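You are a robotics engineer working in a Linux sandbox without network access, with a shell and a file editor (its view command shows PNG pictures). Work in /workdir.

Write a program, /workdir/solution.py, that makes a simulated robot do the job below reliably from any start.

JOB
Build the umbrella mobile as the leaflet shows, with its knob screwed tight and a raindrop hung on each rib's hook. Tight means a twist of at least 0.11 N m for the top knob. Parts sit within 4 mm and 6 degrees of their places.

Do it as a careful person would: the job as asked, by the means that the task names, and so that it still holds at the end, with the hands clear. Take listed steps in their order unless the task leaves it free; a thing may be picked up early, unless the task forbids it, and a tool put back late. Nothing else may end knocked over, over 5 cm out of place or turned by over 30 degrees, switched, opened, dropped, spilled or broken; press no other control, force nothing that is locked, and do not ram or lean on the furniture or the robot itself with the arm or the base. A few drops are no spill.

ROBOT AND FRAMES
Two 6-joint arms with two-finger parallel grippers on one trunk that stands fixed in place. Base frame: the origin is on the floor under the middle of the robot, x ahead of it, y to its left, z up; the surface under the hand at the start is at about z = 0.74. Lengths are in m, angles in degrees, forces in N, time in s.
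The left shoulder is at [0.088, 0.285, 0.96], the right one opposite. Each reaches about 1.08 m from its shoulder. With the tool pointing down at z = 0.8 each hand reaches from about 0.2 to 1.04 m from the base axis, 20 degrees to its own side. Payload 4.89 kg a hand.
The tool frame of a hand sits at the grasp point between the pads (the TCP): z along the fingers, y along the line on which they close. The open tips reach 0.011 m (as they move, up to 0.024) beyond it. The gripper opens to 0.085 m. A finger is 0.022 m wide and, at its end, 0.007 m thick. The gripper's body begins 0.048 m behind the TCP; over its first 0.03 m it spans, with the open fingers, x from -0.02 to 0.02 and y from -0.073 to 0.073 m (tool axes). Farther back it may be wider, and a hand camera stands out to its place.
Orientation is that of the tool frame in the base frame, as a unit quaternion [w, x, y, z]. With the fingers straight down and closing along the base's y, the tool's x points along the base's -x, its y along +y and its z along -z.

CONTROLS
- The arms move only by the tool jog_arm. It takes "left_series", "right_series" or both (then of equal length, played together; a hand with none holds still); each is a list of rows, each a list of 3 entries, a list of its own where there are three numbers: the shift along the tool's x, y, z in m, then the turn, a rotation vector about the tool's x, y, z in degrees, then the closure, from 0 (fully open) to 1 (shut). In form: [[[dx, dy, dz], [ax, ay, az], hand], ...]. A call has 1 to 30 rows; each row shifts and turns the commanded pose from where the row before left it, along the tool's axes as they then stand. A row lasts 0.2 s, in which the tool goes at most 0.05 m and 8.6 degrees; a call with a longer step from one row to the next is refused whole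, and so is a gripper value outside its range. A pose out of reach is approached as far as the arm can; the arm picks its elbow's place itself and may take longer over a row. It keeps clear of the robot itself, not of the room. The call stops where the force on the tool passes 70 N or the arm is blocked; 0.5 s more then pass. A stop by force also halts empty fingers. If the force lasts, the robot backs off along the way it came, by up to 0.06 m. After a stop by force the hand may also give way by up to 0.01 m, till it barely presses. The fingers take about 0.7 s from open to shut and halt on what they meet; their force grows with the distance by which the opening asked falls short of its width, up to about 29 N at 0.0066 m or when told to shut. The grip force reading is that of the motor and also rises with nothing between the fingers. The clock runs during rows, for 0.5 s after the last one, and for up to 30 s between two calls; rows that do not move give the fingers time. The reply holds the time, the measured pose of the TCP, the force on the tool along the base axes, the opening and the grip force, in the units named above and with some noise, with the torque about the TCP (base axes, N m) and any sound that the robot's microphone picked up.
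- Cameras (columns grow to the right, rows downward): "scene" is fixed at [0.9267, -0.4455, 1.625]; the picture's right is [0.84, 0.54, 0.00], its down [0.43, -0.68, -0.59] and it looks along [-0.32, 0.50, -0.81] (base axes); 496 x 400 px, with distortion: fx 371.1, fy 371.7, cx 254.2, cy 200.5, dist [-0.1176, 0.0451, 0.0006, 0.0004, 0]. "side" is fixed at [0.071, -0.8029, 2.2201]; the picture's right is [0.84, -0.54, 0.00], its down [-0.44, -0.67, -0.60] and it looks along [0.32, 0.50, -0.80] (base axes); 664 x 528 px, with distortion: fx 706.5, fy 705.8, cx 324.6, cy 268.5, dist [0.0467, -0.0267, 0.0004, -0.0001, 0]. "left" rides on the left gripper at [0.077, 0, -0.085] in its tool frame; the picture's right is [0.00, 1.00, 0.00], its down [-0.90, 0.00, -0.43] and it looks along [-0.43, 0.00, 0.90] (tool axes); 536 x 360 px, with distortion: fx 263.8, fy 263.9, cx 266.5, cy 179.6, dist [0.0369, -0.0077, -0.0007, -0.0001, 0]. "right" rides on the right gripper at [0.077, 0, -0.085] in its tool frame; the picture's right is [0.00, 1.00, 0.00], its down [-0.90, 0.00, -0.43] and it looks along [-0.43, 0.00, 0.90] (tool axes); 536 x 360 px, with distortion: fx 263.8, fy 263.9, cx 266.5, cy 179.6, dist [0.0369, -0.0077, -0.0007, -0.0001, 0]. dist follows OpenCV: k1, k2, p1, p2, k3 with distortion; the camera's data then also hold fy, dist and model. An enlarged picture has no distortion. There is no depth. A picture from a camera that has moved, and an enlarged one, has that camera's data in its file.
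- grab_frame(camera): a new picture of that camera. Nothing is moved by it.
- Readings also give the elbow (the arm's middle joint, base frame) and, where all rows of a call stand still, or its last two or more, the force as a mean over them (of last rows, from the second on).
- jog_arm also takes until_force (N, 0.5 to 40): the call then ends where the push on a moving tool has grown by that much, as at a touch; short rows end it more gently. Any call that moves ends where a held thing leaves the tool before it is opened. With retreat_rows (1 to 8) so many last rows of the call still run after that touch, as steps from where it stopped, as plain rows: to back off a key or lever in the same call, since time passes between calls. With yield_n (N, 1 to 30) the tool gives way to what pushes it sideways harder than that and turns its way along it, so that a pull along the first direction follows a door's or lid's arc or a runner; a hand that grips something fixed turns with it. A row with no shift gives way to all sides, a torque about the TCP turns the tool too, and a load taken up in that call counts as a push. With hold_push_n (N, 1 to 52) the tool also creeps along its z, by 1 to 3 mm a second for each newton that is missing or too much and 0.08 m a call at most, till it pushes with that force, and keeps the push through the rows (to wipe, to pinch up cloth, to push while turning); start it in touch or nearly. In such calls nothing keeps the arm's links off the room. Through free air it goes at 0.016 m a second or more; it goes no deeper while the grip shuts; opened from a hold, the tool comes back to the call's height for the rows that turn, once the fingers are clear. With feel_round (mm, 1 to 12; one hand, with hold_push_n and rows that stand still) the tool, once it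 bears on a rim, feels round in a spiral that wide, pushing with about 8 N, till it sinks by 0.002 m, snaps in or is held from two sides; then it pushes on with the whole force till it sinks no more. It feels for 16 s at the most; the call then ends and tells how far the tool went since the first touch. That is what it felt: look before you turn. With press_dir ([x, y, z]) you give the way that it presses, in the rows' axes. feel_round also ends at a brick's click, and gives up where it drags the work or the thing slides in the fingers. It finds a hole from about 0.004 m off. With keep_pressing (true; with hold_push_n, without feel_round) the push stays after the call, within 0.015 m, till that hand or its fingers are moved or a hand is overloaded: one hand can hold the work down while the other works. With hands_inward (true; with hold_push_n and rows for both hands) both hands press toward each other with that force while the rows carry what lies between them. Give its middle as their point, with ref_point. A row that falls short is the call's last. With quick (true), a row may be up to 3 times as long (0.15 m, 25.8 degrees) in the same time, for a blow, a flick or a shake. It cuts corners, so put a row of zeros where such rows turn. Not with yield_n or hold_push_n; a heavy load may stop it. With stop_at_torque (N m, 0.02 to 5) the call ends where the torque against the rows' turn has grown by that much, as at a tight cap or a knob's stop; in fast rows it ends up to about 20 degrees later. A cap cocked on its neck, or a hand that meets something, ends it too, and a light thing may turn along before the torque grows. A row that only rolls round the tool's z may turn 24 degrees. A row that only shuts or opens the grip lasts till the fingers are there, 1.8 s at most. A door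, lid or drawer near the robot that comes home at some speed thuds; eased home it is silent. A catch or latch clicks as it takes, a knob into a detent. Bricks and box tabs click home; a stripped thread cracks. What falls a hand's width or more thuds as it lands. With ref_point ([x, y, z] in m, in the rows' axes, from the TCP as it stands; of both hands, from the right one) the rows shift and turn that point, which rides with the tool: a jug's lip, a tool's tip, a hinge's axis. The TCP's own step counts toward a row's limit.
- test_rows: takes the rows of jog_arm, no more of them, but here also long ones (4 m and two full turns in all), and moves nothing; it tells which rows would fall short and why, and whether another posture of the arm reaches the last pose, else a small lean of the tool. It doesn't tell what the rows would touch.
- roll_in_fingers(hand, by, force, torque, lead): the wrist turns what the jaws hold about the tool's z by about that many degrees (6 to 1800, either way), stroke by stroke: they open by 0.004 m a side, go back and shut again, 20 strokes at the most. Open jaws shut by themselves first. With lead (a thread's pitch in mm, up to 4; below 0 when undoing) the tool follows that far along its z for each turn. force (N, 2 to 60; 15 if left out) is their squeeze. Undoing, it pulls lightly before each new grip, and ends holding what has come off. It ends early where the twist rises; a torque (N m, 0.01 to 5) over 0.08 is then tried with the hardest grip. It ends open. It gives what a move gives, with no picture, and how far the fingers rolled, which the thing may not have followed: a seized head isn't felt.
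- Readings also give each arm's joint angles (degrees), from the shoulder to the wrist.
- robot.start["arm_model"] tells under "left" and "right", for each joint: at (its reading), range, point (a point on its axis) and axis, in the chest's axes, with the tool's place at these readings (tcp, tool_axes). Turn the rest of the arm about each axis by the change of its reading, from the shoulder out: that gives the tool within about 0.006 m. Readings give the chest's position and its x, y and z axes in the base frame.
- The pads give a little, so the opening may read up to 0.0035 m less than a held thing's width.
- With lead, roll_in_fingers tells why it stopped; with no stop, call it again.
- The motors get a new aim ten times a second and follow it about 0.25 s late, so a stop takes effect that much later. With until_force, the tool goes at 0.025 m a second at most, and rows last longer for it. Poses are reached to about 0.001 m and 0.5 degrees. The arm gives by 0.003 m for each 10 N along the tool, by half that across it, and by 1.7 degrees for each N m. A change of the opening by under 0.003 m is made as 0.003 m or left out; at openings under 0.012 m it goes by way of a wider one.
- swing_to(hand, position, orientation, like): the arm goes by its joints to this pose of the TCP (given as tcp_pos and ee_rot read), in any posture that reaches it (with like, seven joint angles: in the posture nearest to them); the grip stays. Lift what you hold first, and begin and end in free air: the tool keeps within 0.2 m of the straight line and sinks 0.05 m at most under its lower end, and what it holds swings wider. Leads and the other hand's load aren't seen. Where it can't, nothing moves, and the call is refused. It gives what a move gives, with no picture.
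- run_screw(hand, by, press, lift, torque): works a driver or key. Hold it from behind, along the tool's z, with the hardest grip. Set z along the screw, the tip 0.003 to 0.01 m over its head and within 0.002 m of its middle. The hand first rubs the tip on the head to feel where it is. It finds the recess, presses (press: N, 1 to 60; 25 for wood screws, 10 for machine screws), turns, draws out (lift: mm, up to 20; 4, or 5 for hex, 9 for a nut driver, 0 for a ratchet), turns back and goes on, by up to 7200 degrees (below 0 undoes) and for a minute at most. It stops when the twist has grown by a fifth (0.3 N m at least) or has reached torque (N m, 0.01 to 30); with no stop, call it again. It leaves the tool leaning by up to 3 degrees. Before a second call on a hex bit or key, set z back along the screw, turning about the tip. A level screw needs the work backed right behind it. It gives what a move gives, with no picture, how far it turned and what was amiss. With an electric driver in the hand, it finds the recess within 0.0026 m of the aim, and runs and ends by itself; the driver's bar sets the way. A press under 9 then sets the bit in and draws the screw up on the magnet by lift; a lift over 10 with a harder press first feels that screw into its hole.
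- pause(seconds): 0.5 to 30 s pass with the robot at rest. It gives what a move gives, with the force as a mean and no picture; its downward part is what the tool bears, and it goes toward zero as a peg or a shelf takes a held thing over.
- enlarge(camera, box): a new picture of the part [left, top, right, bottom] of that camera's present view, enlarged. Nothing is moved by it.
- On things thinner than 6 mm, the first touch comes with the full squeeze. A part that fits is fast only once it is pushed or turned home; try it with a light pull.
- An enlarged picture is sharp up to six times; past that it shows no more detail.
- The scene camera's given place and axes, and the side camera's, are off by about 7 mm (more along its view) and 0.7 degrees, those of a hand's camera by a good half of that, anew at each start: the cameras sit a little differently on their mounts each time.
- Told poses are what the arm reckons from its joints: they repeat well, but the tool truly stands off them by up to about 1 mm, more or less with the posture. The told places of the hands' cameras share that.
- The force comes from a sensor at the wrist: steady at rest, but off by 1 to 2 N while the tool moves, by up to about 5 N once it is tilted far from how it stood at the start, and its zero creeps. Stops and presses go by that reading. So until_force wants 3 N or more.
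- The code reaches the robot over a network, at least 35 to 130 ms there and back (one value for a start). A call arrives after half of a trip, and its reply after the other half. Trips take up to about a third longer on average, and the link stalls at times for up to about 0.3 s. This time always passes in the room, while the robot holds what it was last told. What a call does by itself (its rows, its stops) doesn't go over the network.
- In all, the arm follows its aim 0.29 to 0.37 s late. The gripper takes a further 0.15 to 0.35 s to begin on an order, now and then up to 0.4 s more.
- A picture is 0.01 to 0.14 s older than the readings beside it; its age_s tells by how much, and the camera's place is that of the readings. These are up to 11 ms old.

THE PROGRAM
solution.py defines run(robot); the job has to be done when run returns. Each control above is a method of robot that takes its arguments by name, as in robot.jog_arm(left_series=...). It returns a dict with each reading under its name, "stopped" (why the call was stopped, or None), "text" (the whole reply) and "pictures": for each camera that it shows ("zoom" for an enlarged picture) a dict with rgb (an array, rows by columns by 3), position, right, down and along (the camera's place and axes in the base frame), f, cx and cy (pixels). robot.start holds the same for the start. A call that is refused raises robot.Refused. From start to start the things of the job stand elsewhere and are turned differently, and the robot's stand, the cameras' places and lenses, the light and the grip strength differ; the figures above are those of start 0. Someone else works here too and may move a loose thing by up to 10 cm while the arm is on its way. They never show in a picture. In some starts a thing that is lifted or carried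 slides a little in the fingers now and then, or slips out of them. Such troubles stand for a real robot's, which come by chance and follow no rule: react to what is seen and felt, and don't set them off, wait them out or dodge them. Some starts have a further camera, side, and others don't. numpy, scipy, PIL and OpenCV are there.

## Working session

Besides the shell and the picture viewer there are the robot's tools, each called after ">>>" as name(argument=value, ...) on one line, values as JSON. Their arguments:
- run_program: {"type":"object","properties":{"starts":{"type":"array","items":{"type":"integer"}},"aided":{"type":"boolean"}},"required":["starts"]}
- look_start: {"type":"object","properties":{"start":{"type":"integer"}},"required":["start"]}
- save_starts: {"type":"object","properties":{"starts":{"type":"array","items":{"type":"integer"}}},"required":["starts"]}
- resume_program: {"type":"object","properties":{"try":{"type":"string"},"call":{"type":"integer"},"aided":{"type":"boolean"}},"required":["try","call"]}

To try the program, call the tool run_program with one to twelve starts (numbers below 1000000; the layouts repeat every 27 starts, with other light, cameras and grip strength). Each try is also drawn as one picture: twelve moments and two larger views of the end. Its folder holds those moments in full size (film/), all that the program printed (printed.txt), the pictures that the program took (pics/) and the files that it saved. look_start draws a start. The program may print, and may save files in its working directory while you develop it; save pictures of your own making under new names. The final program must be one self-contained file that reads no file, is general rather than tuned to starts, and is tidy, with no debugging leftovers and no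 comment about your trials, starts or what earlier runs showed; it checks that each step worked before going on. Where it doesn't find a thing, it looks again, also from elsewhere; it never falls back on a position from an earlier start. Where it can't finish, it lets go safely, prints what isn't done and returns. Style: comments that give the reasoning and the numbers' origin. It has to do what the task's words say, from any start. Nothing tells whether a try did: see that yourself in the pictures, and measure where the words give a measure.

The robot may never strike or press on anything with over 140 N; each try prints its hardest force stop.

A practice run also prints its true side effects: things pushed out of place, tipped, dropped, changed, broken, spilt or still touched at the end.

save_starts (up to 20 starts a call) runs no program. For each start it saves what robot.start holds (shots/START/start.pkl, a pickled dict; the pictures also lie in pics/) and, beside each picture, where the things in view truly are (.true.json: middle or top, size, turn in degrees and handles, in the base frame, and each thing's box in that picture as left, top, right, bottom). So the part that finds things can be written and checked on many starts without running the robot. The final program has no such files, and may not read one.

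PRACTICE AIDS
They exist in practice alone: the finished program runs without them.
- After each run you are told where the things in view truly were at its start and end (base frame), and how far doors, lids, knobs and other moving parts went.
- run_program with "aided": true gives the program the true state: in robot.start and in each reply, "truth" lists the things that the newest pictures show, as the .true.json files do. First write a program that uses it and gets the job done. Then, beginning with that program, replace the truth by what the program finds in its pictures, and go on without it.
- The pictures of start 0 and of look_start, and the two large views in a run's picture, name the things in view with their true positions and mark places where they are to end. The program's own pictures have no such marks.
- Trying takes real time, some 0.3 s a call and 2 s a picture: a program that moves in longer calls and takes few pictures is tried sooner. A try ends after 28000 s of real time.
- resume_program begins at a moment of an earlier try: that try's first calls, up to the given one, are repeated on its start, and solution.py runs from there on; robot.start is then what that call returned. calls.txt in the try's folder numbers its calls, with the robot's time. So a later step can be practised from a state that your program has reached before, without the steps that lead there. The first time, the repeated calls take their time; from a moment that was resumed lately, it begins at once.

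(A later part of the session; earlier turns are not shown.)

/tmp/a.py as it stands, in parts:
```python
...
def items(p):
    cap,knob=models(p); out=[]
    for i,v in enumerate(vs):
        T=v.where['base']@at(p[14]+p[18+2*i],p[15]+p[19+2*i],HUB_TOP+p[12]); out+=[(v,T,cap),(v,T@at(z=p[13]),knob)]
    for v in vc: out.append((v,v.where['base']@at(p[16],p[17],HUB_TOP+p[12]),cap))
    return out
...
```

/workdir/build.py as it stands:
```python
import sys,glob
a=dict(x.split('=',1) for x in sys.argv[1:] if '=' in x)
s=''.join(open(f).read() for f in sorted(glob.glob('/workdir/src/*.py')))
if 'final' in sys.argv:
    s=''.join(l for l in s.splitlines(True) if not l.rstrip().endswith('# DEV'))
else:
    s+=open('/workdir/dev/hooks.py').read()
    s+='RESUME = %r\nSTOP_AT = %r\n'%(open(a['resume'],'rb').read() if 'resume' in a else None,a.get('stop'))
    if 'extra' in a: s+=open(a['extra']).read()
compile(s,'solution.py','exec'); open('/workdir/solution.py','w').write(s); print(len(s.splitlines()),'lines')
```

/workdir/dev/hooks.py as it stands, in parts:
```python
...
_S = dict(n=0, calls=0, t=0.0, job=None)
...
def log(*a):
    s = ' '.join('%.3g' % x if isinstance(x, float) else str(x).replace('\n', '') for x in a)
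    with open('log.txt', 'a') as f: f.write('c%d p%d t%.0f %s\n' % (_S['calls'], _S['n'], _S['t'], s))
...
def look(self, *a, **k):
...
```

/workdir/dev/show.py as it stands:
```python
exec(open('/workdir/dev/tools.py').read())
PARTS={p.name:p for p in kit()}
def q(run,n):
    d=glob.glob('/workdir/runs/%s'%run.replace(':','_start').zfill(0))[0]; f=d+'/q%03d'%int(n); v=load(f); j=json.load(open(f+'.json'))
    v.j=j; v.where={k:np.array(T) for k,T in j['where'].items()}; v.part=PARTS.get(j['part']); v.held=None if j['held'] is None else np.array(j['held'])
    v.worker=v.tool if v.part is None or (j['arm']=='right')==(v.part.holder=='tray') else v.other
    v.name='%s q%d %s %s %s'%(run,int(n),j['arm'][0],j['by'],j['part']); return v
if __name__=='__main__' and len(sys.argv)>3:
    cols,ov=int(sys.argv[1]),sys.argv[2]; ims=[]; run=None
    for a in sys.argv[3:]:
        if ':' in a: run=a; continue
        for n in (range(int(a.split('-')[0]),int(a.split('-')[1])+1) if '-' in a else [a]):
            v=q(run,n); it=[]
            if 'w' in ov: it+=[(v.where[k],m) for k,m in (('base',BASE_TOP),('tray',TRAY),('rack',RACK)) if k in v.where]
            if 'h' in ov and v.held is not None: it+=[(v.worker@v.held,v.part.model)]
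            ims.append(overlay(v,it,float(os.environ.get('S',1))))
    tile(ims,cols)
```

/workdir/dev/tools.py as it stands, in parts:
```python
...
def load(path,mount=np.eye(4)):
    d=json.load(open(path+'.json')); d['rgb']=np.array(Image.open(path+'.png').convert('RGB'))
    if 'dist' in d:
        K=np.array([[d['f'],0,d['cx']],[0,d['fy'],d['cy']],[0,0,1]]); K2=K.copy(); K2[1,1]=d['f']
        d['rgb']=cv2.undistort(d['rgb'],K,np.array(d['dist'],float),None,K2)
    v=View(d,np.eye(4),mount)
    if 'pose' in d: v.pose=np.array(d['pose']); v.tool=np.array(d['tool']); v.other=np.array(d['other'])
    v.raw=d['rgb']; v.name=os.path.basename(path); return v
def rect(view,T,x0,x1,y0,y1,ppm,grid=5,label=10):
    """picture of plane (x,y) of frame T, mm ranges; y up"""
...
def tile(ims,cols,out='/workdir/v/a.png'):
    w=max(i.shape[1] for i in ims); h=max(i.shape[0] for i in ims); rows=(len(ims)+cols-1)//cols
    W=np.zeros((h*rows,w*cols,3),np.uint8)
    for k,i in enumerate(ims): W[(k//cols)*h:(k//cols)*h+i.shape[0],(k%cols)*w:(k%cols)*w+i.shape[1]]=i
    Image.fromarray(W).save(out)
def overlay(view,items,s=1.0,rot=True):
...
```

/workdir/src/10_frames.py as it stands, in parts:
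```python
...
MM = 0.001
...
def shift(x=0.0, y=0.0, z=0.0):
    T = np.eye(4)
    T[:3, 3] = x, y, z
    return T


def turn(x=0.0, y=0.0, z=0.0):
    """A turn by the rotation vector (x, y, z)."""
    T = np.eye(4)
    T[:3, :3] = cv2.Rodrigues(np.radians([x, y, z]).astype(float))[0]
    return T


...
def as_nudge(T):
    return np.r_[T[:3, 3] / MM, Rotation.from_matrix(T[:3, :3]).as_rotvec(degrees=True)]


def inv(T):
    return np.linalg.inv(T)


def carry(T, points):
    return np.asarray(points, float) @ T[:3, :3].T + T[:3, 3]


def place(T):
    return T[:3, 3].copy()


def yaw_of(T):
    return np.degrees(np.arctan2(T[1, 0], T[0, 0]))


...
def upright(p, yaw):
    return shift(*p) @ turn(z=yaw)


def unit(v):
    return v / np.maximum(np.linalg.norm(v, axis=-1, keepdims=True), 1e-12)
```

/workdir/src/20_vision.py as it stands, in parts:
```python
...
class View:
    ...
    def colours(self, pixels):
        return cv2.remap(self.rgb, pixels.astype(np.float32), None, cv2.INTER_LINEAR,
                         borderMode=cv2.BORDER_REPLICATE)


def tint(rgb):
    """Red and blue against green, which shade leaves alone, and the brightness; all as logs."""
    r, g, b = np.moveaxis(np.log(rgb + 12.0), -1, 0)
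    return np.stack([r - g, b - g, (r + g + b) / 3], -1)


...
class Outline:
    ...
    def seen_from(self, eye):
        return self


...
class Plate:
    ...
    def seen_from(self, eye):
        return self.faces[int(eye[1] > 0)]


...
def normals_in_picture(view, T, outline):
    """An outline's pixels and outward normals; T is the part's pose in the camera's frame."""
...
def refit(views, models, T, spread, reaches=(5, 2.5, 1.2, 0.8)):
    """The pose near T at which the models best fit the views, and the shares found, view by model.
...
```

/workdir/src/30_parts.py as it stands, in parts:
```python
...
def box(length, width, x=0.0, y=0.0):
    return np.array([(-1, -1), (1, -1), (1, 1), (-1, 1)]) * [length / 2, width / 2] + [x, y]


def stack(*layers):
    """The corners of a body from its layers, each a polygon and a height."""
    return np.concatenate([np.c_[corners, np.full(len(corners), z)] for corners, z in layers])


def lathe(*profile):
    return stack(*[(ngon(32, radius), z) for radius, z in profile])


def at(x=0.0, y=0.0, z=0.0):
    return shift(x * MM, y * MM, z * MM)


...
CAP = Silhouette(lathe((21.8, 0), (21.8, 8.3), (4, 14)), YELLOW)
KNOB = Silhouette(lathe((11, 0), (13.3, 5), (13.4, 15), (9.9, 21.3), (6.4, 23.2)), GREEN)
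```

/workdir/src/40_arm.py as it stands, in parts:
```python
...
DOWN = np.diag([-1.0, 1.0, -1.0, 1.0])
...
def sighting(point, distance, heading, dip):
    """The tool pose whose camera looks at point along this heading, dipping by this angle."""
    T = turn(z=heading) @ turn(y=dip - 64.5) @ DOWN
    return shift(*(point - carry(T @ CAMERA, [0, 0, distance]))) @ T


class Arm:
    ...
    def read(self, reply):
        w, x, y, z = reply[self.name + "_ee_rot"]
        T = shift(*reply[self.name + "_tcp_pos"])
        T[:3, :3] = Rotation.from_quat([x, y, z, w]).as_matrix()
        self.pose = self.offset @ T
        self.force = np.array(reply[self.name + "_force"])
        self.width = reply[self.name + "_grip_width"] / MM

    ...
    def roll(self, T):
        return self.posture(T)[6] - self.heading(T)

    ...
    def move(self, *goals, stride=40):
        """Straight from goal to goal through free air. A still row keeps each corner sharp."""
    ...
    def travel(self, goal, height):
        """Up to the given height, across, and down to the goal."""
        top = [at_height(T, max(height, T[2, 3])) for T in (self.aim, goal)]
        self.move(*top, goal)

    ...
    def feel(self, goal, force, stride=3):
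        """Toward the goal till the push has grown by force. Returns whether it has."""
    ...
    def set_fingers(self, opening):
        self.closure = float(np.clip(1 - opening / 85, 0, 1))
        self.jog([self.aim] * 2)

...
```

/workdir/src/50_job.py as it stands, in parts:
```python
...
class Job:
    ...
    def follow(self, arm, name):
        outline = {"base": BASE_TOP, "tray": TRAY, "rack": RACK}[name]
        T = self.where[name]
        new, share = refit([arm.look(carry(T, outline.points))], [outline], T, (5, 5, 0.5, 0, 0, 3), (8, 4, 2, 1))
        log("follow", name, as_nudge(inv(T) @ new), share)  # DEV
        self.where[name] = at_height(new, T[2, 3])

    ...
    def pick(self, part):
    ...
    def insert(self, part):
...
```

View /workdir/v/a.png

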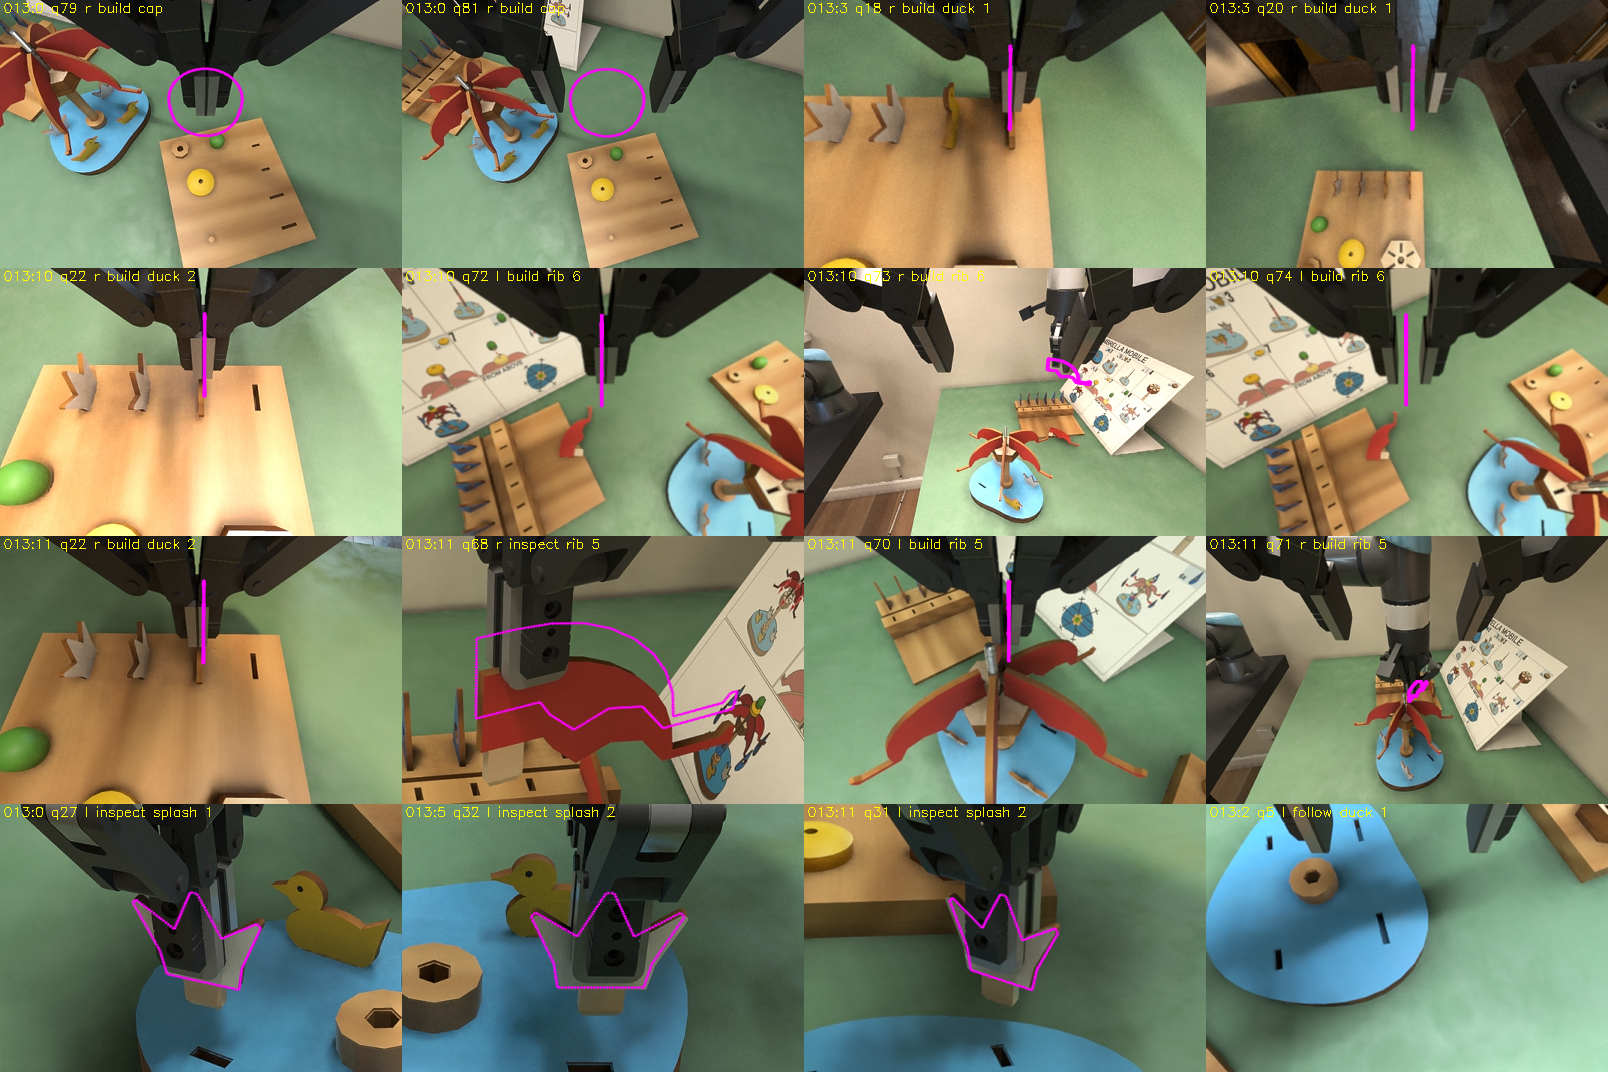

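```bash
cd /workdir && cat > dev/stat.py <<'E'
import re,glob,sys,numpy as np,collections
np.set_printoptions(precision=2,suppress=True,linewidth=200)
D=collections.defaultdict(list)
for f in sorted(glob.glob('runs/%s_start*/log.txt'%sys.argv[1])):
    part=''
    for l in open(f):
        w=l.split()
        if len(w)<5: continue
        if w[3]=='==': part=w[5]; continue
        if '[' not in l or w[3] in('TROUBLE','STOPPED','find'): continue
        nums=[float(x) for x in re.findall(r'-?\d+\.?\d*(?:e-?\d+)?',l[l.index('['):])]
        D[(w[3]+(' '+w[4] if w[3] in('follow','calibrate') else ''),part if w[3]!='follow' or w[4]=='base' else '',len(nums))].append(nums)
for k,v in sorted(D.items()):
    if len(sys.argv)>2 and k[0].split()[0] not in sys.argv[2:]: continue
    v=np.array(v); print(k[0],k[1],len(v)); 
    for nm,a in (('med',np.median(v,0)),('min',v.min(0)),('max',v.max(0))): print('   ',nm,a)
E
python3 dev/stat.py 013 inspect felt top rib follow | cut -c1-100; grep -h -A4 "felt knob" runs/013_start{1,3,4,9}/log.txt | sed -E 's/right_.*(fingers rolled)/\1/' | cut -c1-170 | grep -v follow | sed -E 's/ [^ ]*(fingers rolled)/ \1/' | awk '{print substr($0,1,18), substr($0,length($0)-75)}'
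```

```text
felt cap 9
    med [-0.12  0.1   0.96 -0.07 -0.15 -0.04  0.5   0.2   1.2 ]
    min [-1.09 -0.53 -1.08 -0.4  -0.63 -0.26 -0.8  -0.7   0.1 ]
    max [0.17 0.71 1.92 0.32 0.2  0.27 0.9  0.9  2.6 ]
felt duck 24
    med [ 0.1   0.02 -0.67  0.01 -0.12 -0.07  0.15  0.1   0.8 ]
    min [ -0.4   -0.96 -10.09  -0.47  -0.32  -0.49  -0.6   -0.9   -0.1 ]
    max [1.09 0.61 0.79 0.23 0.19 0.19 1.2  0.7  1.9 ]
felt hub 11
    med [-0.6  -0.18 -0.42 -0.04 -0.04 -0.02  0.1   0.    1.4 ]
    min [-0.95 -0.32 -0.79 -0.32 -0.26 -0.19 -0.3  -0.6   0.5 ]
    max [0.44 0.71 0.09 0.23 0.06 0.35 0.8  0.5  1.9 ]
felt knob 9
    med [-0.2   0.18 -2.7  -0.01 -0.05  0.11  0.4   0.2   1.2 ]
    min [-0.71 -0.22 -4.82 -0.35 -0.55 -0.1  -0.5  -0.7  -0.3 ]
    max [ 0.13  0.73 -1.53  0.46  0.17  0.53  1.4   1.3   2.2 ]
felt mast 11
    med [-0.25  0.25  1.95 -0.06  0.    0.    0.2   0.1   0.9 ]
    min [-1.14 -1.23 -0.31 -0.27 -0.3  -0.26 -0.3  -0.8  -0.1 ]
    max [0.42 0.65 3.1  0.27 0.23 0.27 0.7  0.7  4.6 ]
felt rib 66
    med [-0.09  0.01 -0.86 -0.01  0.02  0.08  0.2   0.    1.5 ]
    min [-0.82 -1.48 -2.18 -0.37 -0.35 -0.34 -0.6  -1.5   0.2 ]
    max [0.93 1.07 0.27 0.29 0.47 0.47 1.7  0.8  2.8 ]
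felt splash 28
    med [ 0.09 -0.06 -0.63 -0.02 -0.07 -0.1   0.3  -0.15  1.05]
    min [ -0.58  -0.87 -11.43  -0.54  -0.36  -0.55  -2.1   -4.5   -1.3 ]
    max [ 1.03  1.12  0.68  0.32  0.37  0.24  1.1   1.   10.9 ]
follow base  10
    med [-0.24  1.19  0.09  0.    0.    0.07  0.73]
    min [-3.05 -2.72 -3.82  0.    0.   -0.09  0.03]
    max [2.72 3.19 1.87 0.   0.   0.22 0.8 ]
follow base duck 19
    med [ 0.    0.01  0.04  0.    0.   -0.07  0.53]
    min [-0.28 -0.46 -0.52  0.    0.   -0.35  0.48]
    max [0.6  0.21 0.7  0.   0.   0.18 0.6 ]
follow base hub 11
    med [-0.03  0.04 -0.13  0.    0.    0.    0.62]
    min [-0.28 -0.14 -0.46  0.    0.   -0.05  0.56]
    max [0.22 0.29 0.2  0.   0.   0.26 0.67]
follow base knob 27
    med [ 0.    0.    0.11  0.    0.   -0.01  0.59]
    min [-1.05 -1.23 -0.39  0.    0.   -0.12  0.52]
    max [0.63 1.   0.51 0.   0.   0.21 0.66]
follow base mast 11
    med [ 0.1   0.19 -0.09  0.    0.   -0.17  0.7 ]
    min [-0.32 -0.08 -0.45  0.    0.   -0.29  0.67]
    max [0.42 0.32 0.46 0.   0.   0.09 0.76]
follow base splash 22
    med [-0.06 -0.06  0.01  0.    0.    0.12  0.48]
    min [-0.33 -0.43 -0.29  0.    0.   -0.13  0.42]
    max [0.41 0.4  0.5  0.   0.   0.45 0.6 ]
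follow rack  119
    med [0.   0.01 0.14 0.   0.   0.   0.39]
    min [-6.85 -4.2  -0.68  0.    0.   -0.38  0.2 ]
    max [5.91 7.36 1.11 0.   0.   0.47 0.72]
follow tray  85
    med [0.   0.08 0.27 0.   0.   0.01 0.57]
    min [-5.61 -3.09 -0.94  0.    0.   -0.36  0.38]
    max [3.73 7.59 1.26 0.   0.   0.41 0.85]
inspect cap 9
    med [ 0.17  0.08 -1.55  0.02  0.18  0.    0.14  0.61]
    min [-2.37 -0.6  -3.84 -0.69 -0.91  0.    0.01  0.31]
    max [ 1.95  1.06 -0.82  0.42  7.28  0.    0.42  0.79]
inspect drop 54
    med [ 0.46  0.   -0.52  0.    0.02  0.    0.75]
    min [-0.76  0.   -3.95 -0.   -0.26  0.    0.5 ]
    max [ 2.16  0.    1.36 -0.    1.31  0.    0.77]
inspect duck 19
    med [-0.49  0.   -0.19  0.   -0.07  0.    0.66]
    min [-2.1   0.   -1.54  0.   -0.44 -0.    0.46]
    max [ 2.88  0.    7.48  0.    0.39 -0.    0.72]
inspect hub 11
    med [ 0.1   0.41 -0.34 -0.09  0.15  0.    0.67]
    min [-0.66 -0.62 -0.88 -0.38 -0.8   0.    0.59]
    max [3.36 1.21 3.69 0.36 0.25 0.   0.74]
inspect knob 9
    med [ 1.22  0.44 -0.31 -0.3   0.    0.    0.14  0.35]
    min [ 0.32 -0.73 -2.01 -0.69  0.    0.    0.01  0.23]
    max [2.2  0.96 1.1  0.65 0.   0.   0.26 0.51]
inspect mast 11
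    med [-1.13  0.38  0.95  0.15 -0.01  0.    0.7   0.64]
    min [-1.89 -0.64 -1.36 -0.29 -0.34 -0.    0.64  0.46]
    max [-0.57  1.38  2.    0.6   0.23 -0.    0.82  0.77]
inspect rib 64
    med [-0.09  0.   -0.69  0.   -0.28  0.    0.86]
    min [-5.33  0.   -2.06 -0.   -0.76  0.    0.04]
    max [ 0.97  0.    1.39 -0.    5.89  0.    0.91]
inspect splash 22
    med [-0.25  0.   -0.24  0.   -0.04  0.    0.49]
    min [-2.38  0.   -1.82  0.   -0.65 -0.    0.37]
    max [ 3.04  0.    0.89  0.    0.98 -0.    0.63]
rib drop 54
    med [ 0.14 -0.1   0.3  -0.04 -0.48 -3.61  0.78  0.55]
    min [-2.05 -2.3  -0.89 -0.89 -2.03 -5.42  0.03  0.  ]
    max [ 5.28  2.    1.47  1.22  1.17 -0.44  0.86  0.88]
top cap 9
    med [-0.29 -0.09  0.43  0.    0.    0.18  0.5 ]
    min [-1.36 -2.53  0.2   0.    0.   -1.39  0.39]
    max [0.19 0.33 0.58 0.   0.   0.64 0.62]
top knob 9
    med [-0.43  0.26  0.42  0.    0.    0.    0.87]
    min [-0.85 -1.93  0.09  0.    0.   -0.75  0.54]
    max [0.54 1.01 0.71 0.   0.   0.26 1.  ]
top rib 64
    med [-0.34  0.21  0.23  0.    0.    0.05  0.56]
    min [-2.8  -3.04 -0.08  0.    0.   -1.64  0.42]
    max [2.87 2.93 0.98 0.   0.   0.59 0.82]
c307 p88 t559 felt 307 p88 t559 felt knob 6 [ 0.06  0.57 -4.82 -0.18  0.17  0.11] [0.4 0.3 1.7]
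c308 p88 t627 3249 0.0, 0.0], [0.0, 1.0, 0.0], [0.0, 0.0, fingers rolled: 1050.0strokes: 7 1.71
c310 p89 t693 .325 0.0, 0.0], [0.0, 1.0, 0.0], [0.0, 0.0, fingers rolled: 900.0strokes: 6 0.211
-- --
c290 p86 t498 felt 290 p86 t498 felt knob 6 [-0.71  0.18 -1.58  0.46  0.16  0.52] [1.4 0.1 0.6]
c291 p86 t564 , 1. .0, 0.0], [0.0, 1.0, 0.0], [0.0, 0.0, fingers rolled: 1050.0strokes: 7 -1.41
c293 p87 t628 59,  0.0, 0.0], [0.0, 1.0, 0.0], [0.0, 0.0, fingers rolled: 900.0strokes: 6 -2.41
-- --
c301 p86 t531 felt  p86 t531 felt knob 6 [-0.58  0.24 -1.53 -0.35 -0.05  0.41] [-0.2  1.3  1.7]
c302 p86 t596 329, .0, 0.0], [0.0, 1.0, 0.0], [0.0, 0.0, fingers rolled: 1050.0strokes: 7 -1.37
c304 p87 t660 3289 0.0, 0.0], [0.0, 1.0, 0.0], [0.0, 0.0, fingers rolled: 900.0strokes: 6 -3.77
-- --
c291 p86 t508 felt  p86 t508 felt knob 6 [ 0.01 -0.11 -3.67  0.22 -0.46  0.18] [-0.5  0.3 -0.3]
c292 p86 t574 -0.3 .0, 0.0], [0.0, 1.0, 0.0], [0.0, 0.0, fingers rolled: 1040.0strokes: 7 0.474
c294 p87 t637 -0.3 0.0, 0.0], [0.0, 1.0, 0.0], [0.0, 0.0, fingers rolled: 900.0strokes: 6 -1.53
```

```bash
cd /workdir
python3 dev/show.py 3 - 012:8 190 191 151 >/dev/null; cat > /tmp/a.py <<'E'
exec(open('/workdir/dev/show.py').read().split("if __name__")[0])
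# find pictures in which the observer sees the other hand's y-z plane
import itertools
best=[]
for f in glob.glob('/workdir/runs/013_start*/q*.json')+glob.glob('/workdir/runs/012_start*/q*.json'):
    j=json.load(open(f)); P=np.array(j['pose']); O=np.array(j['other'])
    d=unit(place(O)-place(P)); c=carry(inv(P),place(O@at(z=-40)))
    u=np.array([j['cx'],j['cy']])+j['f']*c[:2]/max(c[2],.01)
    if c[2]>0.1 and 60<u[0]<480 and 60<u[1]<300: best.append((round(abs(d@O[:3,0]),2),int(j['f']),f[14:],j['by'],j['part']))
best.sort(reverse=True)
for b in [b for b in best if b[1]<1000][:14]: print(b)
E
python3 /tmp/a.py
```

```text
(np.float64(0.96), 265, '013_start11/q023.json', 'build', 'duck 2')
(np.float64(0.94), 265, '013_start10/q023.json', 'build', 'duck 2')
(np.float64(0.82), 265, '013_start11/q034.json', 'build', 'splash 2')
(np.float64(0.66), 265, '013_start11/q071.json', 'build', 'rib 5')
(np.float64(0.5), 265, '013_start0/q030.json', 'build', 'splash 1')
(np.float64(0.41), 988, '012_start8/q162.json', 'hang', 'drop 2')
(np.float64(0.34), 968, '013_start7/q103.json', 'hang', 'drop 2')
(np.float64(0.3), 265, '013_start0/q080.json', 'build', 'cap')
(np.float64(0.26), 978, '013_start1/q109.json', 'hang', 'drop 3')
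(np.float64(0.23), 958, '013_start13/q109.json', 'hang', 'drop 3')
(np.float64(0.22), 949, '013_start3/q107.json', 'hang', 'drop 3')
(np.float64(0.18), 949, '013_start5/q108.json', 'hang', 'drop 3')
(np.float64(0.14), 265, '013_start5/q035.json', 'build', 'splash 2')
(np.float64(0.12), 265, '013_start10/q073.json', 'build', 'rib 6')
```

```bash
cd /workdir && ls runs/013_start4/*.pkl | sed 's/.*state_//' | sort -n | tr '\n' ' '; cat > dev/x1.py <<'E'
def _build(self):
    L,R=self.left,self.right; p=np.array([0.55,-0.02,1.06])
    R.travel(upright(p,90)@DOWN,1.08)
    L.travel(sighting(p+[0,0,0.05],0.36,-90,15),1.08)
    box3=stack((box(200,200),40),(box(200,200),-130))*MM
    for w in (85,45,20,0):
        R.set_fingers(w); log('w',R.width); L.look(carry(R.pose,box3*[0.1,0.8,1]),5)
    R.move(upright(p,0)@DOWN); L.look(carry(R.pose,box3*[1,.1,1]),5); L.look()
    R.move(upright([0.5,-0.35,1.1],0)@DOWN)
    rack=self.where['rack']; tray=self.where['tray']
    for a in (90,):
        h=yaw_of(rack)+a
        L.travel(sighting(place(rack@at(-30,-100,20)),0.36,h,42),1.1); self.follow(L,'rack'); L.look(carry(rack@at(-30,-100,20),box3*[.9,.1,.3]),5)
    L.move(upright([0.5,0.35,1.1],0)@DOWN)
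    R.set_fingers(85)
    R.travel(sighting(place(tray@at(-30,40,10)),0.38,yaw_of(tray)+40,50),1.1); self.follow(R,'tray'); R.look(carry(tray@at(-30,40,10),box3*[.5,.5,.1]),5)
    R.travel(sighting(place(tray@at(-30,40,10)),0.38,yaw_of(tray)+150,40),1.1); self.follow(R,'tray'); R.look(carry(tray@at(-30,40,10),box3*[.5,.5,.1]),5)
    # handover pose: a plate's origin at H; left holds its tab from +y (edge grip), right comes from the top
    H=shift(0.5,0,1.06)@turn(x=45)
    giver=at(0,22.5,-12)@turn(x=90)@turn(z=90); taker=at(z=29)@DOWN
    L.closure=1-24/85; R.closure=1-14/85
    R.travel(H@taker@at(z=-80),1.1); L.travel(H@giver,1.1); log('roll',L.roll(L.aim),R.roll(R.aim))
    for d in (40,20,10,0):
        r=R.feel(H@taker@at(z=-d),5,5); log('approach',d,r,as_nudge(inv(H@taker)@R.pose),as_nudge(inv(H@giver)@L.pose),_S['last']['text'][-200:])
    R.set_fingers(0); log(R.width); L.look(); R.look(); self.robot.grab_frame(camera='scene')
Job.build=_build
E
python3 build.py resume=runs/013_start4/state_36.pkl extra=dev/x1.py
```

```text
35.pkl 53.pkl 73.pkl 92.pkl 111.pkl 130.pkl 148.pkl 169.pkl 188.pkl 207.pkl 225.pkl 244.pkl 263.pkl 286.pkl 311.pkl 335.pkl 356.pkl 376.pkl 396.pkl 416.pkl Traceback (most recent call last):
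  File "/workdir/build.py", line 8, in <module>
    s+='RESUME = %r\nSTOP_AT = %r\n'%(open(a['resume'],'rb').read() if 'resume' in a else None,a.get('stop'))
                                      ~~~~^^^^^^^^^^^^^^^^^^
FileNotFoundError: [Errno 2] No such file or directory: 'runs/013_start4/state_36.pkl'
```

```bash
cd /workdir && python3 build.py resume=runs/013_start4/state_35.pkl extra=dev/x1.py
```

```text
1024 lines
```

>>> resume_program(try="013_start4", call=35)

```text
start 4: the program ran to its end; ended at 125 s after 35 calls; force stops 0; side effects: none; picture: runs/014_start4/film.png
truly, at the start (base frame, m): puddle base middle [0.597, -0.006, 0.758], turned 111.0 degrees; plywood duck middle [0.586, -0.397, 0.772], turned -56.0 degrees; plywood duck middle [0.624, -0.371, 0.772], turned -56.0 degrees; plywood splash middle [0.662, -0.346, 0.772], turned -56.0 degrees; plywood splash middle [0.701, -0.32, 0.772], turned -56.0 degrees; mobile mast middle [0.647, -0.195, 0.849], turned -56.0 degrees; slotted hub middle [0.531, -0.289, 0.772], turned -56.0 degrees; umbrella rib middle [0.566, 0.257, 0.782], turned -92.0 degrees; hanging raindrop middle [0.57, 0.372, 0.781], turned -92.0 degrees; umbrella rib middle [0.602, 0.256, 0.782], turned -92.0 degrees; hanging raindrop middle [0.606, 0.371, 0.781], turned -92.0 degrees; umbrella rib middle [0.638, 0.254, 0.782], turned -92.0 degrees; hanging raindrop middle [0.642, 0.369, 0.781], turned -92.0 degrees; umbrella rib middle [0.674, 0.253, 0.782], turned -92.0 degrees; hanging raindrop middle [0.678, 0.368, 0.781], turned -92.0 degrees; umbrella rib middle [0.71, 0.252, 0.782], turned -92.0 degrees
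truly, at the end (base frame, m): puddle base middle [0.597, -0.006, 0.758], turned 111.0 degrees; plywood duck middle [0.586, -0.397, 0.772], turned -56.0 degrees; plywood duck middle [0.624, -0.371, 0.772], turned -56.0 degrees; plywood splash middle [0.662, -0.346, 0.772], turned -56.0 degrees; plywood splash middle [0.701, -0.32, 0.772], turned -56.0 degrees; mobile mast middle [0.647, -0.195, 0.849], turned -56.0 degrees; slotted hub middle [0.531, -0.289, 0.772], turned -56.0 degrees; umbrella rib middle [0.566, 0.257, 0.782], turned -92.0 degrees; hanging raindrop middle [0.57, 0.372, 0.781], turned -92.0 degrees; umbrella rib middle [0.602, 0.256, 0.782], turned -92.0 degrees; hanging raindrop middle [0.606, 0.371, 0.781], turned -92.0 degrees; umbrella rib middle [0.638, 0.254, 0.782], turned -92.0 degrees; hanging raindrop middle [0.642, 0.369, 0.781], turned -92.0 degrees; umbrella rib middle [0.674, 0.253, 0.782], turned -92.0 degrees; hanging raindrop middle [0.678, 0.368, 0.781], turned -92.0 degrees; umbrella rib middle [0.71, 0.252, 0.782], turned -92.0 degrees
```

```bash
cd /workdir && cut -c1-330 runs/014_start4/log.txt; ls runs/014_start4/ runs/014_start4/pics | tr '\n' ' '
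```

```text
c38 p15 t76 w 85.1
c40 p16 t78 w 45.2
c42 p17 t80 w 20.3
c44 p18 t81 w 0
c51 p22 t93 follow rack [-3.44  2.65  0.73  0.    0.   -0.22] [[0.8]]
c56 p24 t100 follow tray [ 3.25  3.63 -0.27  0.    0.    0.03] [[0.91]]
c59 p26 t107 follow tray [ 0.05 -0.48 -0.04  0.    0.    0.02] [[0.66]]
c62 p27 t117 roll 101 -4.9
c63 p27 t119 approach 40 False [  0.04   0.21 -41.06  -0.18  -0.11  -0.04] [ 0.05 -0.6  -0.48 -0.09  0.08 -0.21] _elbow: [0.051, -0.414, 1.3851]right joints allow a turn about the tool's z of: [160.0, -180.0]chest position: [-0.0, -0.0001, 0.9599]chest axes: [[1.0, 0.0, 0.0], [0.0, 1.0, 0.0], [0.0, 0.0, 1.0]]
c64 p27 t121 approach 20 False [  0.14   0.07 -21.12  -0.18  -0.11  -0.04] [ 0.05 -0.6  -0.48 -0.09  0.08 -0.21] lbow: [0.0629, -0.4122, 1.3848]right joints allow a turn about the tool's z of: [160.0, -190.0]chest position: [-0.0, -0.0001, 0.9599]chest axes: [[1.0, 0.0, 0.0], [0.0, 1.0, 0.0], [0.0, 0.0, 1.0]]
c65 p27 t122 approach 10 False [  0.84  -0.   -10.87  -0.18  -0.11  -0.04] [ 0.05 -0.6  -0.48 -0.09  0.08 -0.21] t_elbow: [0.069, -0.411, 1.385]right joints allow a turn about the tool's z of: [160.0, -190.0]chest position: [-0.0, -0.0001, 0.9599]chest axes: [[1.0, 0.0, 0.0], [0.0, 1.0, 0.0], [0.0, 0.0, 1.0]]
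c66 p27 t123 approach 0 False [ 1.04 -0.21 -0.9  -0.18 -0.11 -0.04] [ 0.05 -0.6  -0.48 -0.09  0.08 -0.21] _elbow: [0.0752, -0.41, 1.3849]right joints allow a turn about the tool's z of: [160.0, -190.0]chest position: [-0.0, -0.0001, 0.9599]chest axes: [[1.0, 0.0, 0.0], [0.0, 1.0, 0.0], [0.0, 0.0, 1.0]]
c67 p27 t125 0
runs/014_start4/: calls.txt film film.png log.txt pics printed.txt q016.json q016.png q017.json q017.png q018.json q018.png q019.json q019.png q020.json q020.png q021.json q021.png q022.json q022.png q023.json q023.png q024.json q024.png q025.json q025.png q026.json q026.png q027.json q027.png q028.json q028.png q029.json q029.png replies.txt solution.py  runs/014_start4/pics: 045_zoom.json 045_zoom.png 050_zoom.json 050_zoom.png 053_zoom.json 053_zoom.png 055_zoom.json 055_zoom.png 057_zoom.json 057_zoom.png 060_zoom.json 060_zoom.png 061_zoom.json 061_zoom.png 065_zoom.json 065_zoom.png 066_zoom.json 066_zoom.png 071_zoom.json 071_zoom.png 072_zoom.json 072_zoom.png 075_zoom.json 075_zoom.png 076_zoom.json 076_zoom.png 086_zoom.json 086_zoom.png 087_zoom.json 087_zoom.png 088_scene.json 088_scene.png 
```

```bash
cd /workdir && cat > /tmp/a.py <<'E'
exec(open('/workdir/dev/show.py').read().split("if __name__")[0])
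ims=[]
YZ=np.eye(4); YZ[:3,:3]=np.array([[0,1,0],[0,0,-1],[-1,0,0]]).T
for n in (16,17,18):
    v=q('014:4',n); s=np.sign(carry(inv(v.other),place(v.pose))[0])
    ims.append((rect(v,v.other@at(x=11*s)@YZ,-85,85,-30,130,3,10,20).astype(float)**0.6*9).clip(0,255).astype(np.uint8))
XZ=turn(x=-90)
v=q('014:4',20); ims.append((rect(v,v.other@XZ,-60,110,-30,130,3,10,20).astype(float)**0.6*9).clip(0,255).astype(np.uint8))
tile(ims,4)
E
python3 /tmp/a.py; cp v/a.png v/b.png; python3 dev/show.py 3 - 014:4 21 23 25 27-29
```

```text
(no output)
```

View /workdir/v/b.png

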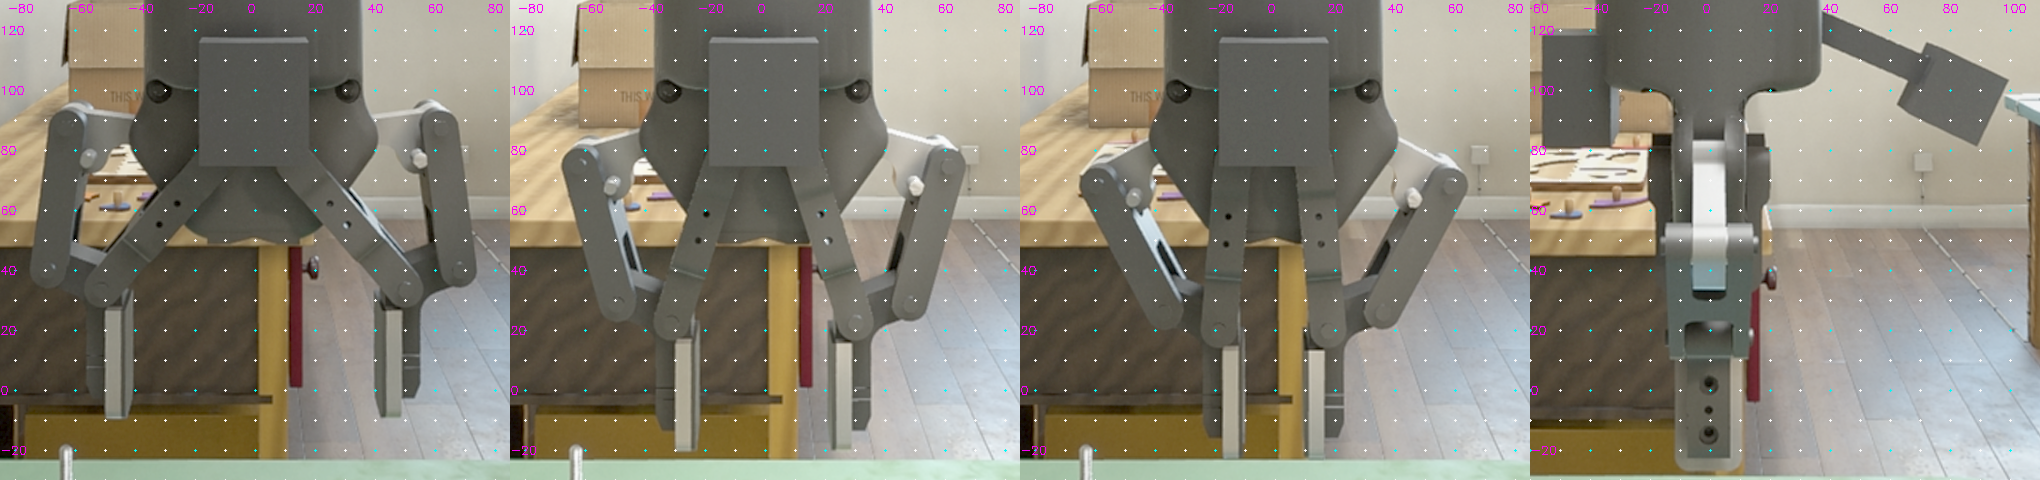

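View /workdir/v/a.png

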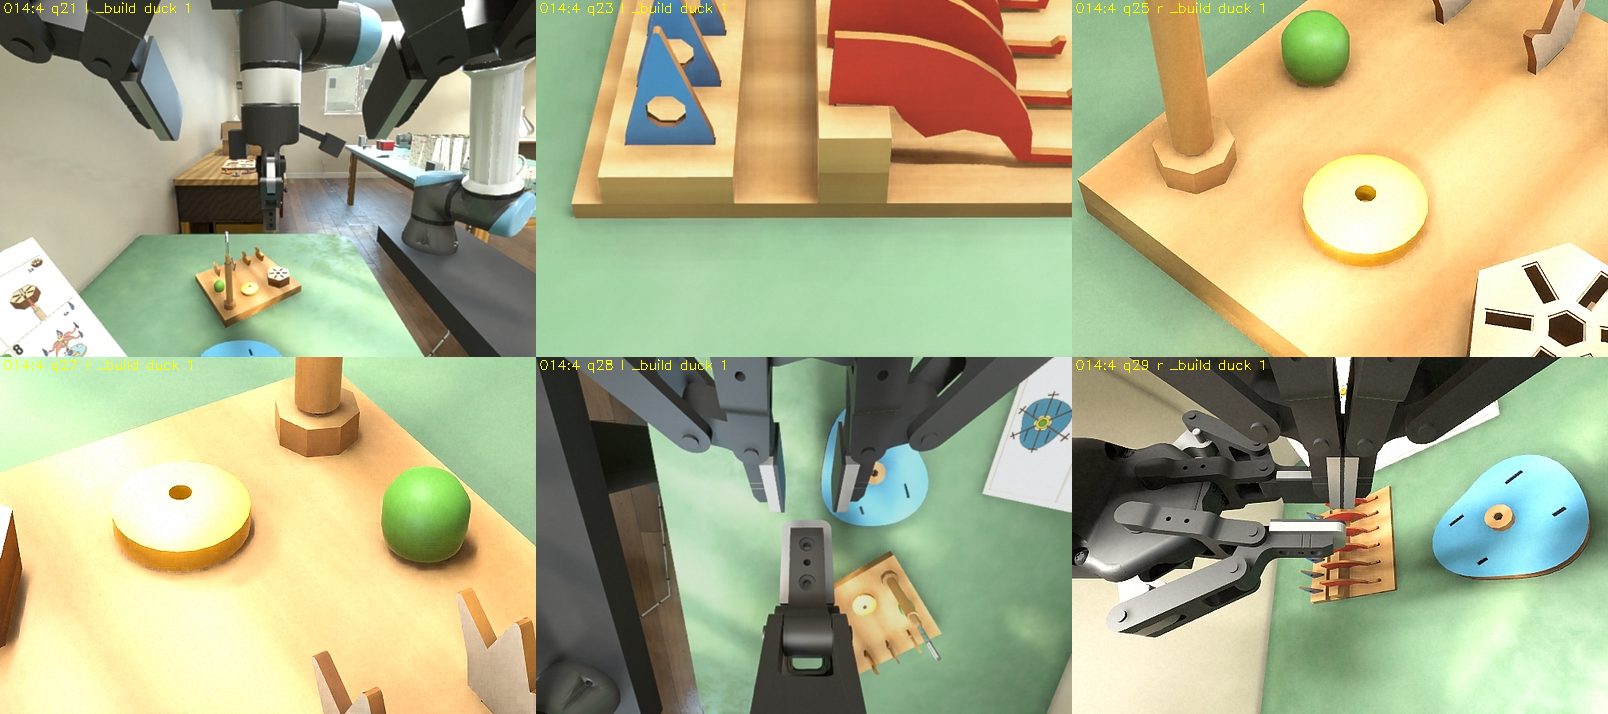

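```bash
cd /workdir && cat > /tmp/a.py <<'E'
exec(open('/workdir/dev/show.py').read().split("if __name__")[0])
ims=[]
v=q('014:4',23); R=v.where['rack']
ims.append(rect(v,R@at(y=-110)@turn(x=90),-125,60,-15,60,5,5,10))
vs=[q('014:4',n) for n in (25,27)]
Tr=vs[1].where['tray']
for m,n in ((CAP,'cap'),(KNOB,'knob')):
    T=Tr@PARTS[n].store; T2,sh=refit(vs,[m],T,(4,4,4,0,0,0),(6,3,2,1,.6)); print(n,as_nudge(inv(T)@T2),sh.ravel())
    ims+= [overlay(v,[(T2,m)]) for v in vs[:1]]
for v in vs+[q('012:8',n) for n in (149,197,136,141,140,130)]:
    pass
tile(ims,3)
for run,n,nm in (('014:4',25,'cap'),('014:4',27,'cap'),('014:4',25,'knob'),('012:8',140,'knob'),('012:8',149,'knob')):
    v=q(run,n); T=(v.where['tray']@PARTS[nm].store if run=='014:4' else v.worker@v.held if n==140 else v.where['base']@at(z=187))
    m=PARTS[nm].model; Tc=inv(v.pose)@T; o=m.seen_from(place(inv(Tc))); a,nn=normals_in_picture(v,Tc,o)
    t=tint(v.colours((a-8*nn)[None]))[0]; print(run,n,nm,np.percentile(t,[5,50,95],axis=0).T.round(2).tolist())
E
python3 /tmp/a.py
```

```text
cap [-1.793 -1.38   0.973  0.     0.    -0.   ] [0.403 0.344]
knob [-0.955 -1.732  2.144  0.     0.    -0.   ] [0.803 0.65 ]
014:4 25 cap [[-0.0, 0.0, 0.13], [-0.63, -0.37, -0.18], [5.26, 5.45, 5.52]]
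014:4 27 cap [[-0.0, 0.0, 0.42], [-1.24, -0.55, -0.02], [4.6, 5.4, 5.58]]
014:4 25 knob [[-0.42, -0.35, -0.18], [-0.89, -0.85, -0.6], [4.43, 4.81, 5.11]]
012:8 140 knob [[-0.4, -0.25, -0.07], [-0.79, -0.59, -0.18], [2.67, 3.46, 4.27]]
012:8 149 knob [[-0.39, -0.33, -0.23], [-0.95, -0.82, -0.13], [4.15, 4.28, 4.81]]
```

View /workdir/v/a.png

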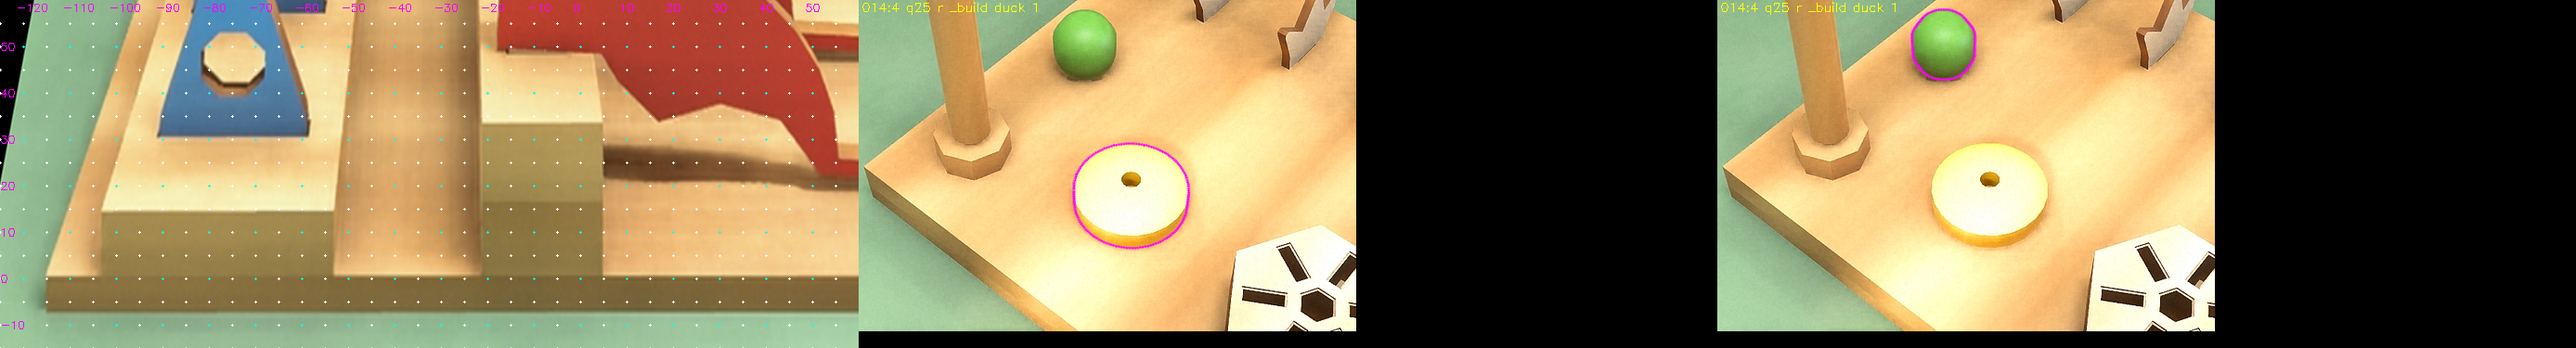

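```bash
cd /workdir && cat > dev/x2.py <<'E'
def _build(self):
    L,R=self.left,self.right; p=np.array([0.52,-0.05,1.08])
    for name,spot in (('mast',(0.45,-0.12)),('hub',(0.76,0.0)),('cap',(0.42,0.1)),('knob',(0.42,0.0))):
        part=[x for x in self.todo if x.name==name][0]
        L.travel(sighting(p,0.25,-90,15),1.1)
        self.pick(part); self.todo.remove(part); self.todo.insert(0,part)
        R.travel(upright(p,90)@DOWN,1.08)
        for tilt in (15,70):
            R.move(shift(*p)@turn(x=tilt)@turn(z=90)@DOWN)
            L.look(carry(R.pose@part.held,part.model.points if name!='mast' else lathe((8,0),(8,204))*MM),15)
            if name=='mast': break
        R.move(upright(p,90)@DOWN); L.move(upright([0.45,0.4,1.1],0)@DOWN)
        R.move(upright([*spot,1.07],30)@DOWN); R.set_fingers(85); self.robot.pause(seconds=3)
        R.move(sighting(np.array([*spot,0.74]),0.45,20,65)); R.look()
Job.build=_build
E
python3 build.py resume=runs/013_start4/state_35.pkl extra=dev/x2.py
```

```text
1013 lines
```

>>> resume_program(try="013_start4", call=35)

```text
start 4: the program ran to its end; ended at 235 s after 77 calls; force stops 0; side effects: none; picture: runs/015_start4/film.png
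truly, at the start (base frame, m): puddle base middle [0.597, -0.006, 0.758], turned 111.0 degrees; plywood duck middle [0.586, -0.397, 0.772], turned -56.0 degrees; plywood duck middle [0.624, -0.371, 0.772], turned -56.0 degrees; plywood splash middle [0.662, -0.346, 0.772], turned -56.0 degrees; plywood splash middle [0.701, -0.32, 0.772], turned -56.0 degrees; mobile mast middle [0.647, -0.195, 0.849], turned -56.0 degrees; slotted hub middle [0.531, -0.289, 0.772], turned -56.0 degrees; umbrella rib middle [0.566, 0.257, 0.782], turned -92.0 degrees; hanging raindrop middle [0.57, 0.372, 0.781], turned -92.0 degrees; umbrella rib middle [0.602, 0.256, 0.782], turned -92.0 degrees; hanging raindrop middle [0.606, 0.371, 0.781], turned -92.0 degrees; umbrella rib middle [0.638, 0.254, 0.782], turned -92.0 degrees; hanging raindrop middle [0.642, 0.369, 0.781], turned -92.0 degrees; umbrella rib middle [0.674, 0.253, 0.782], turned -92.0 degrees; hanging raindrop middle [0.678, 0.368, 0.781], turned -92.0 degrees; umbrella rib middle [0.71, 0.252, 0.782], turned -92.0 degrees
truly, at the end (base frame, m): puddle base middle [0.597, -0.006, 0.758], turned 111.0 degrees; plywood duck middle [0.587, -0.396, 0.772], turned -56.0 degrees; plywood duck middle [0.625, -0.371, 0.772], turned -56.0 degrees; plywood splash middle [0.663, -0.345, 0.772], turned -56.0 degrees; plywood splash middle [0.701, -0.32, 0.772], turned -56.0 degrees; mobile mast middle [0.229, -0.024, 0.054], turned 177.0 degrees; slotted hub middle [0.761, 0.001, 0.752], turned -4.0 degrees; umbrella rib middle [0.566, 0.257, 0.782], turned -92.0 degrees; hanging raindrop middle [0.57, 0.372, 0.781], turned -92.0 degrees; umbrella rib middle [0.602, 0.256, 0.782], turned -92.0 degrees; hanging raindrop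 middle [0.606, 0.371, 0.781], turned -92.0 degrees; umbrella rib middle [0.638, 0.254, 0.782], turned -92.0 degrees; hanging raindrop middle [0.642, 0.369, 0.781], turned -92.0 degrees; umbrella rib middle [0.674, 0.253, 0.782], turned -92.0 degrees; hanging raindrop middle [0.678, 0.368, 0.781], turned -92.0 degrees; umbrella rib middle [0.71, 0.252, 0.782], turned -92.0 degrees
```

```bash
cd /workdir && cut -c1-200 runs/015_start4/log.txt; python3 dev/show.py 4 h 015:4 17 18 20-22 24-26 28-30
```

```text
c38 p16 t75 follow tray [2.82 3.05 0.11 0.   0.   0.03] [[0.55]]
c41 p16 t81 gripped mast 10.1 [0.  0.4 0.1] [-0.21  0.15 -0.53 -0.11 -0.03 -0.06]
c55 p19 t112 follow tray [ 0.28 -0.07 -0.17  0.    0.   -0.03] [[0.68]]
c59 p19 t120 gripped hub 56 [-0.1  0.   0.4] [ 0.33 -0.97 -0.03 -0.14 -0.09  0.12]
c75 p23 t157 follow tray [-0.09 -0.01 -0.    0.    0.    0.  ] [[0.6]]
c79 p23 t164 gripped cap 41.9 [-0.1 -0.2  0.1] [-0.38  0.36 -0.13 -0.1  -0.05 -0.15]
c95 p27 t202 follow tray [ 0.02 -0.05  0.17  0.    0.    0.04] [[0.51]]
c99 p27 t208 gripped knob 25.2 [-1.8 -1.9  1. ] [ 0.55  0.02 -0.43  0.07  0.09  0.17]
```

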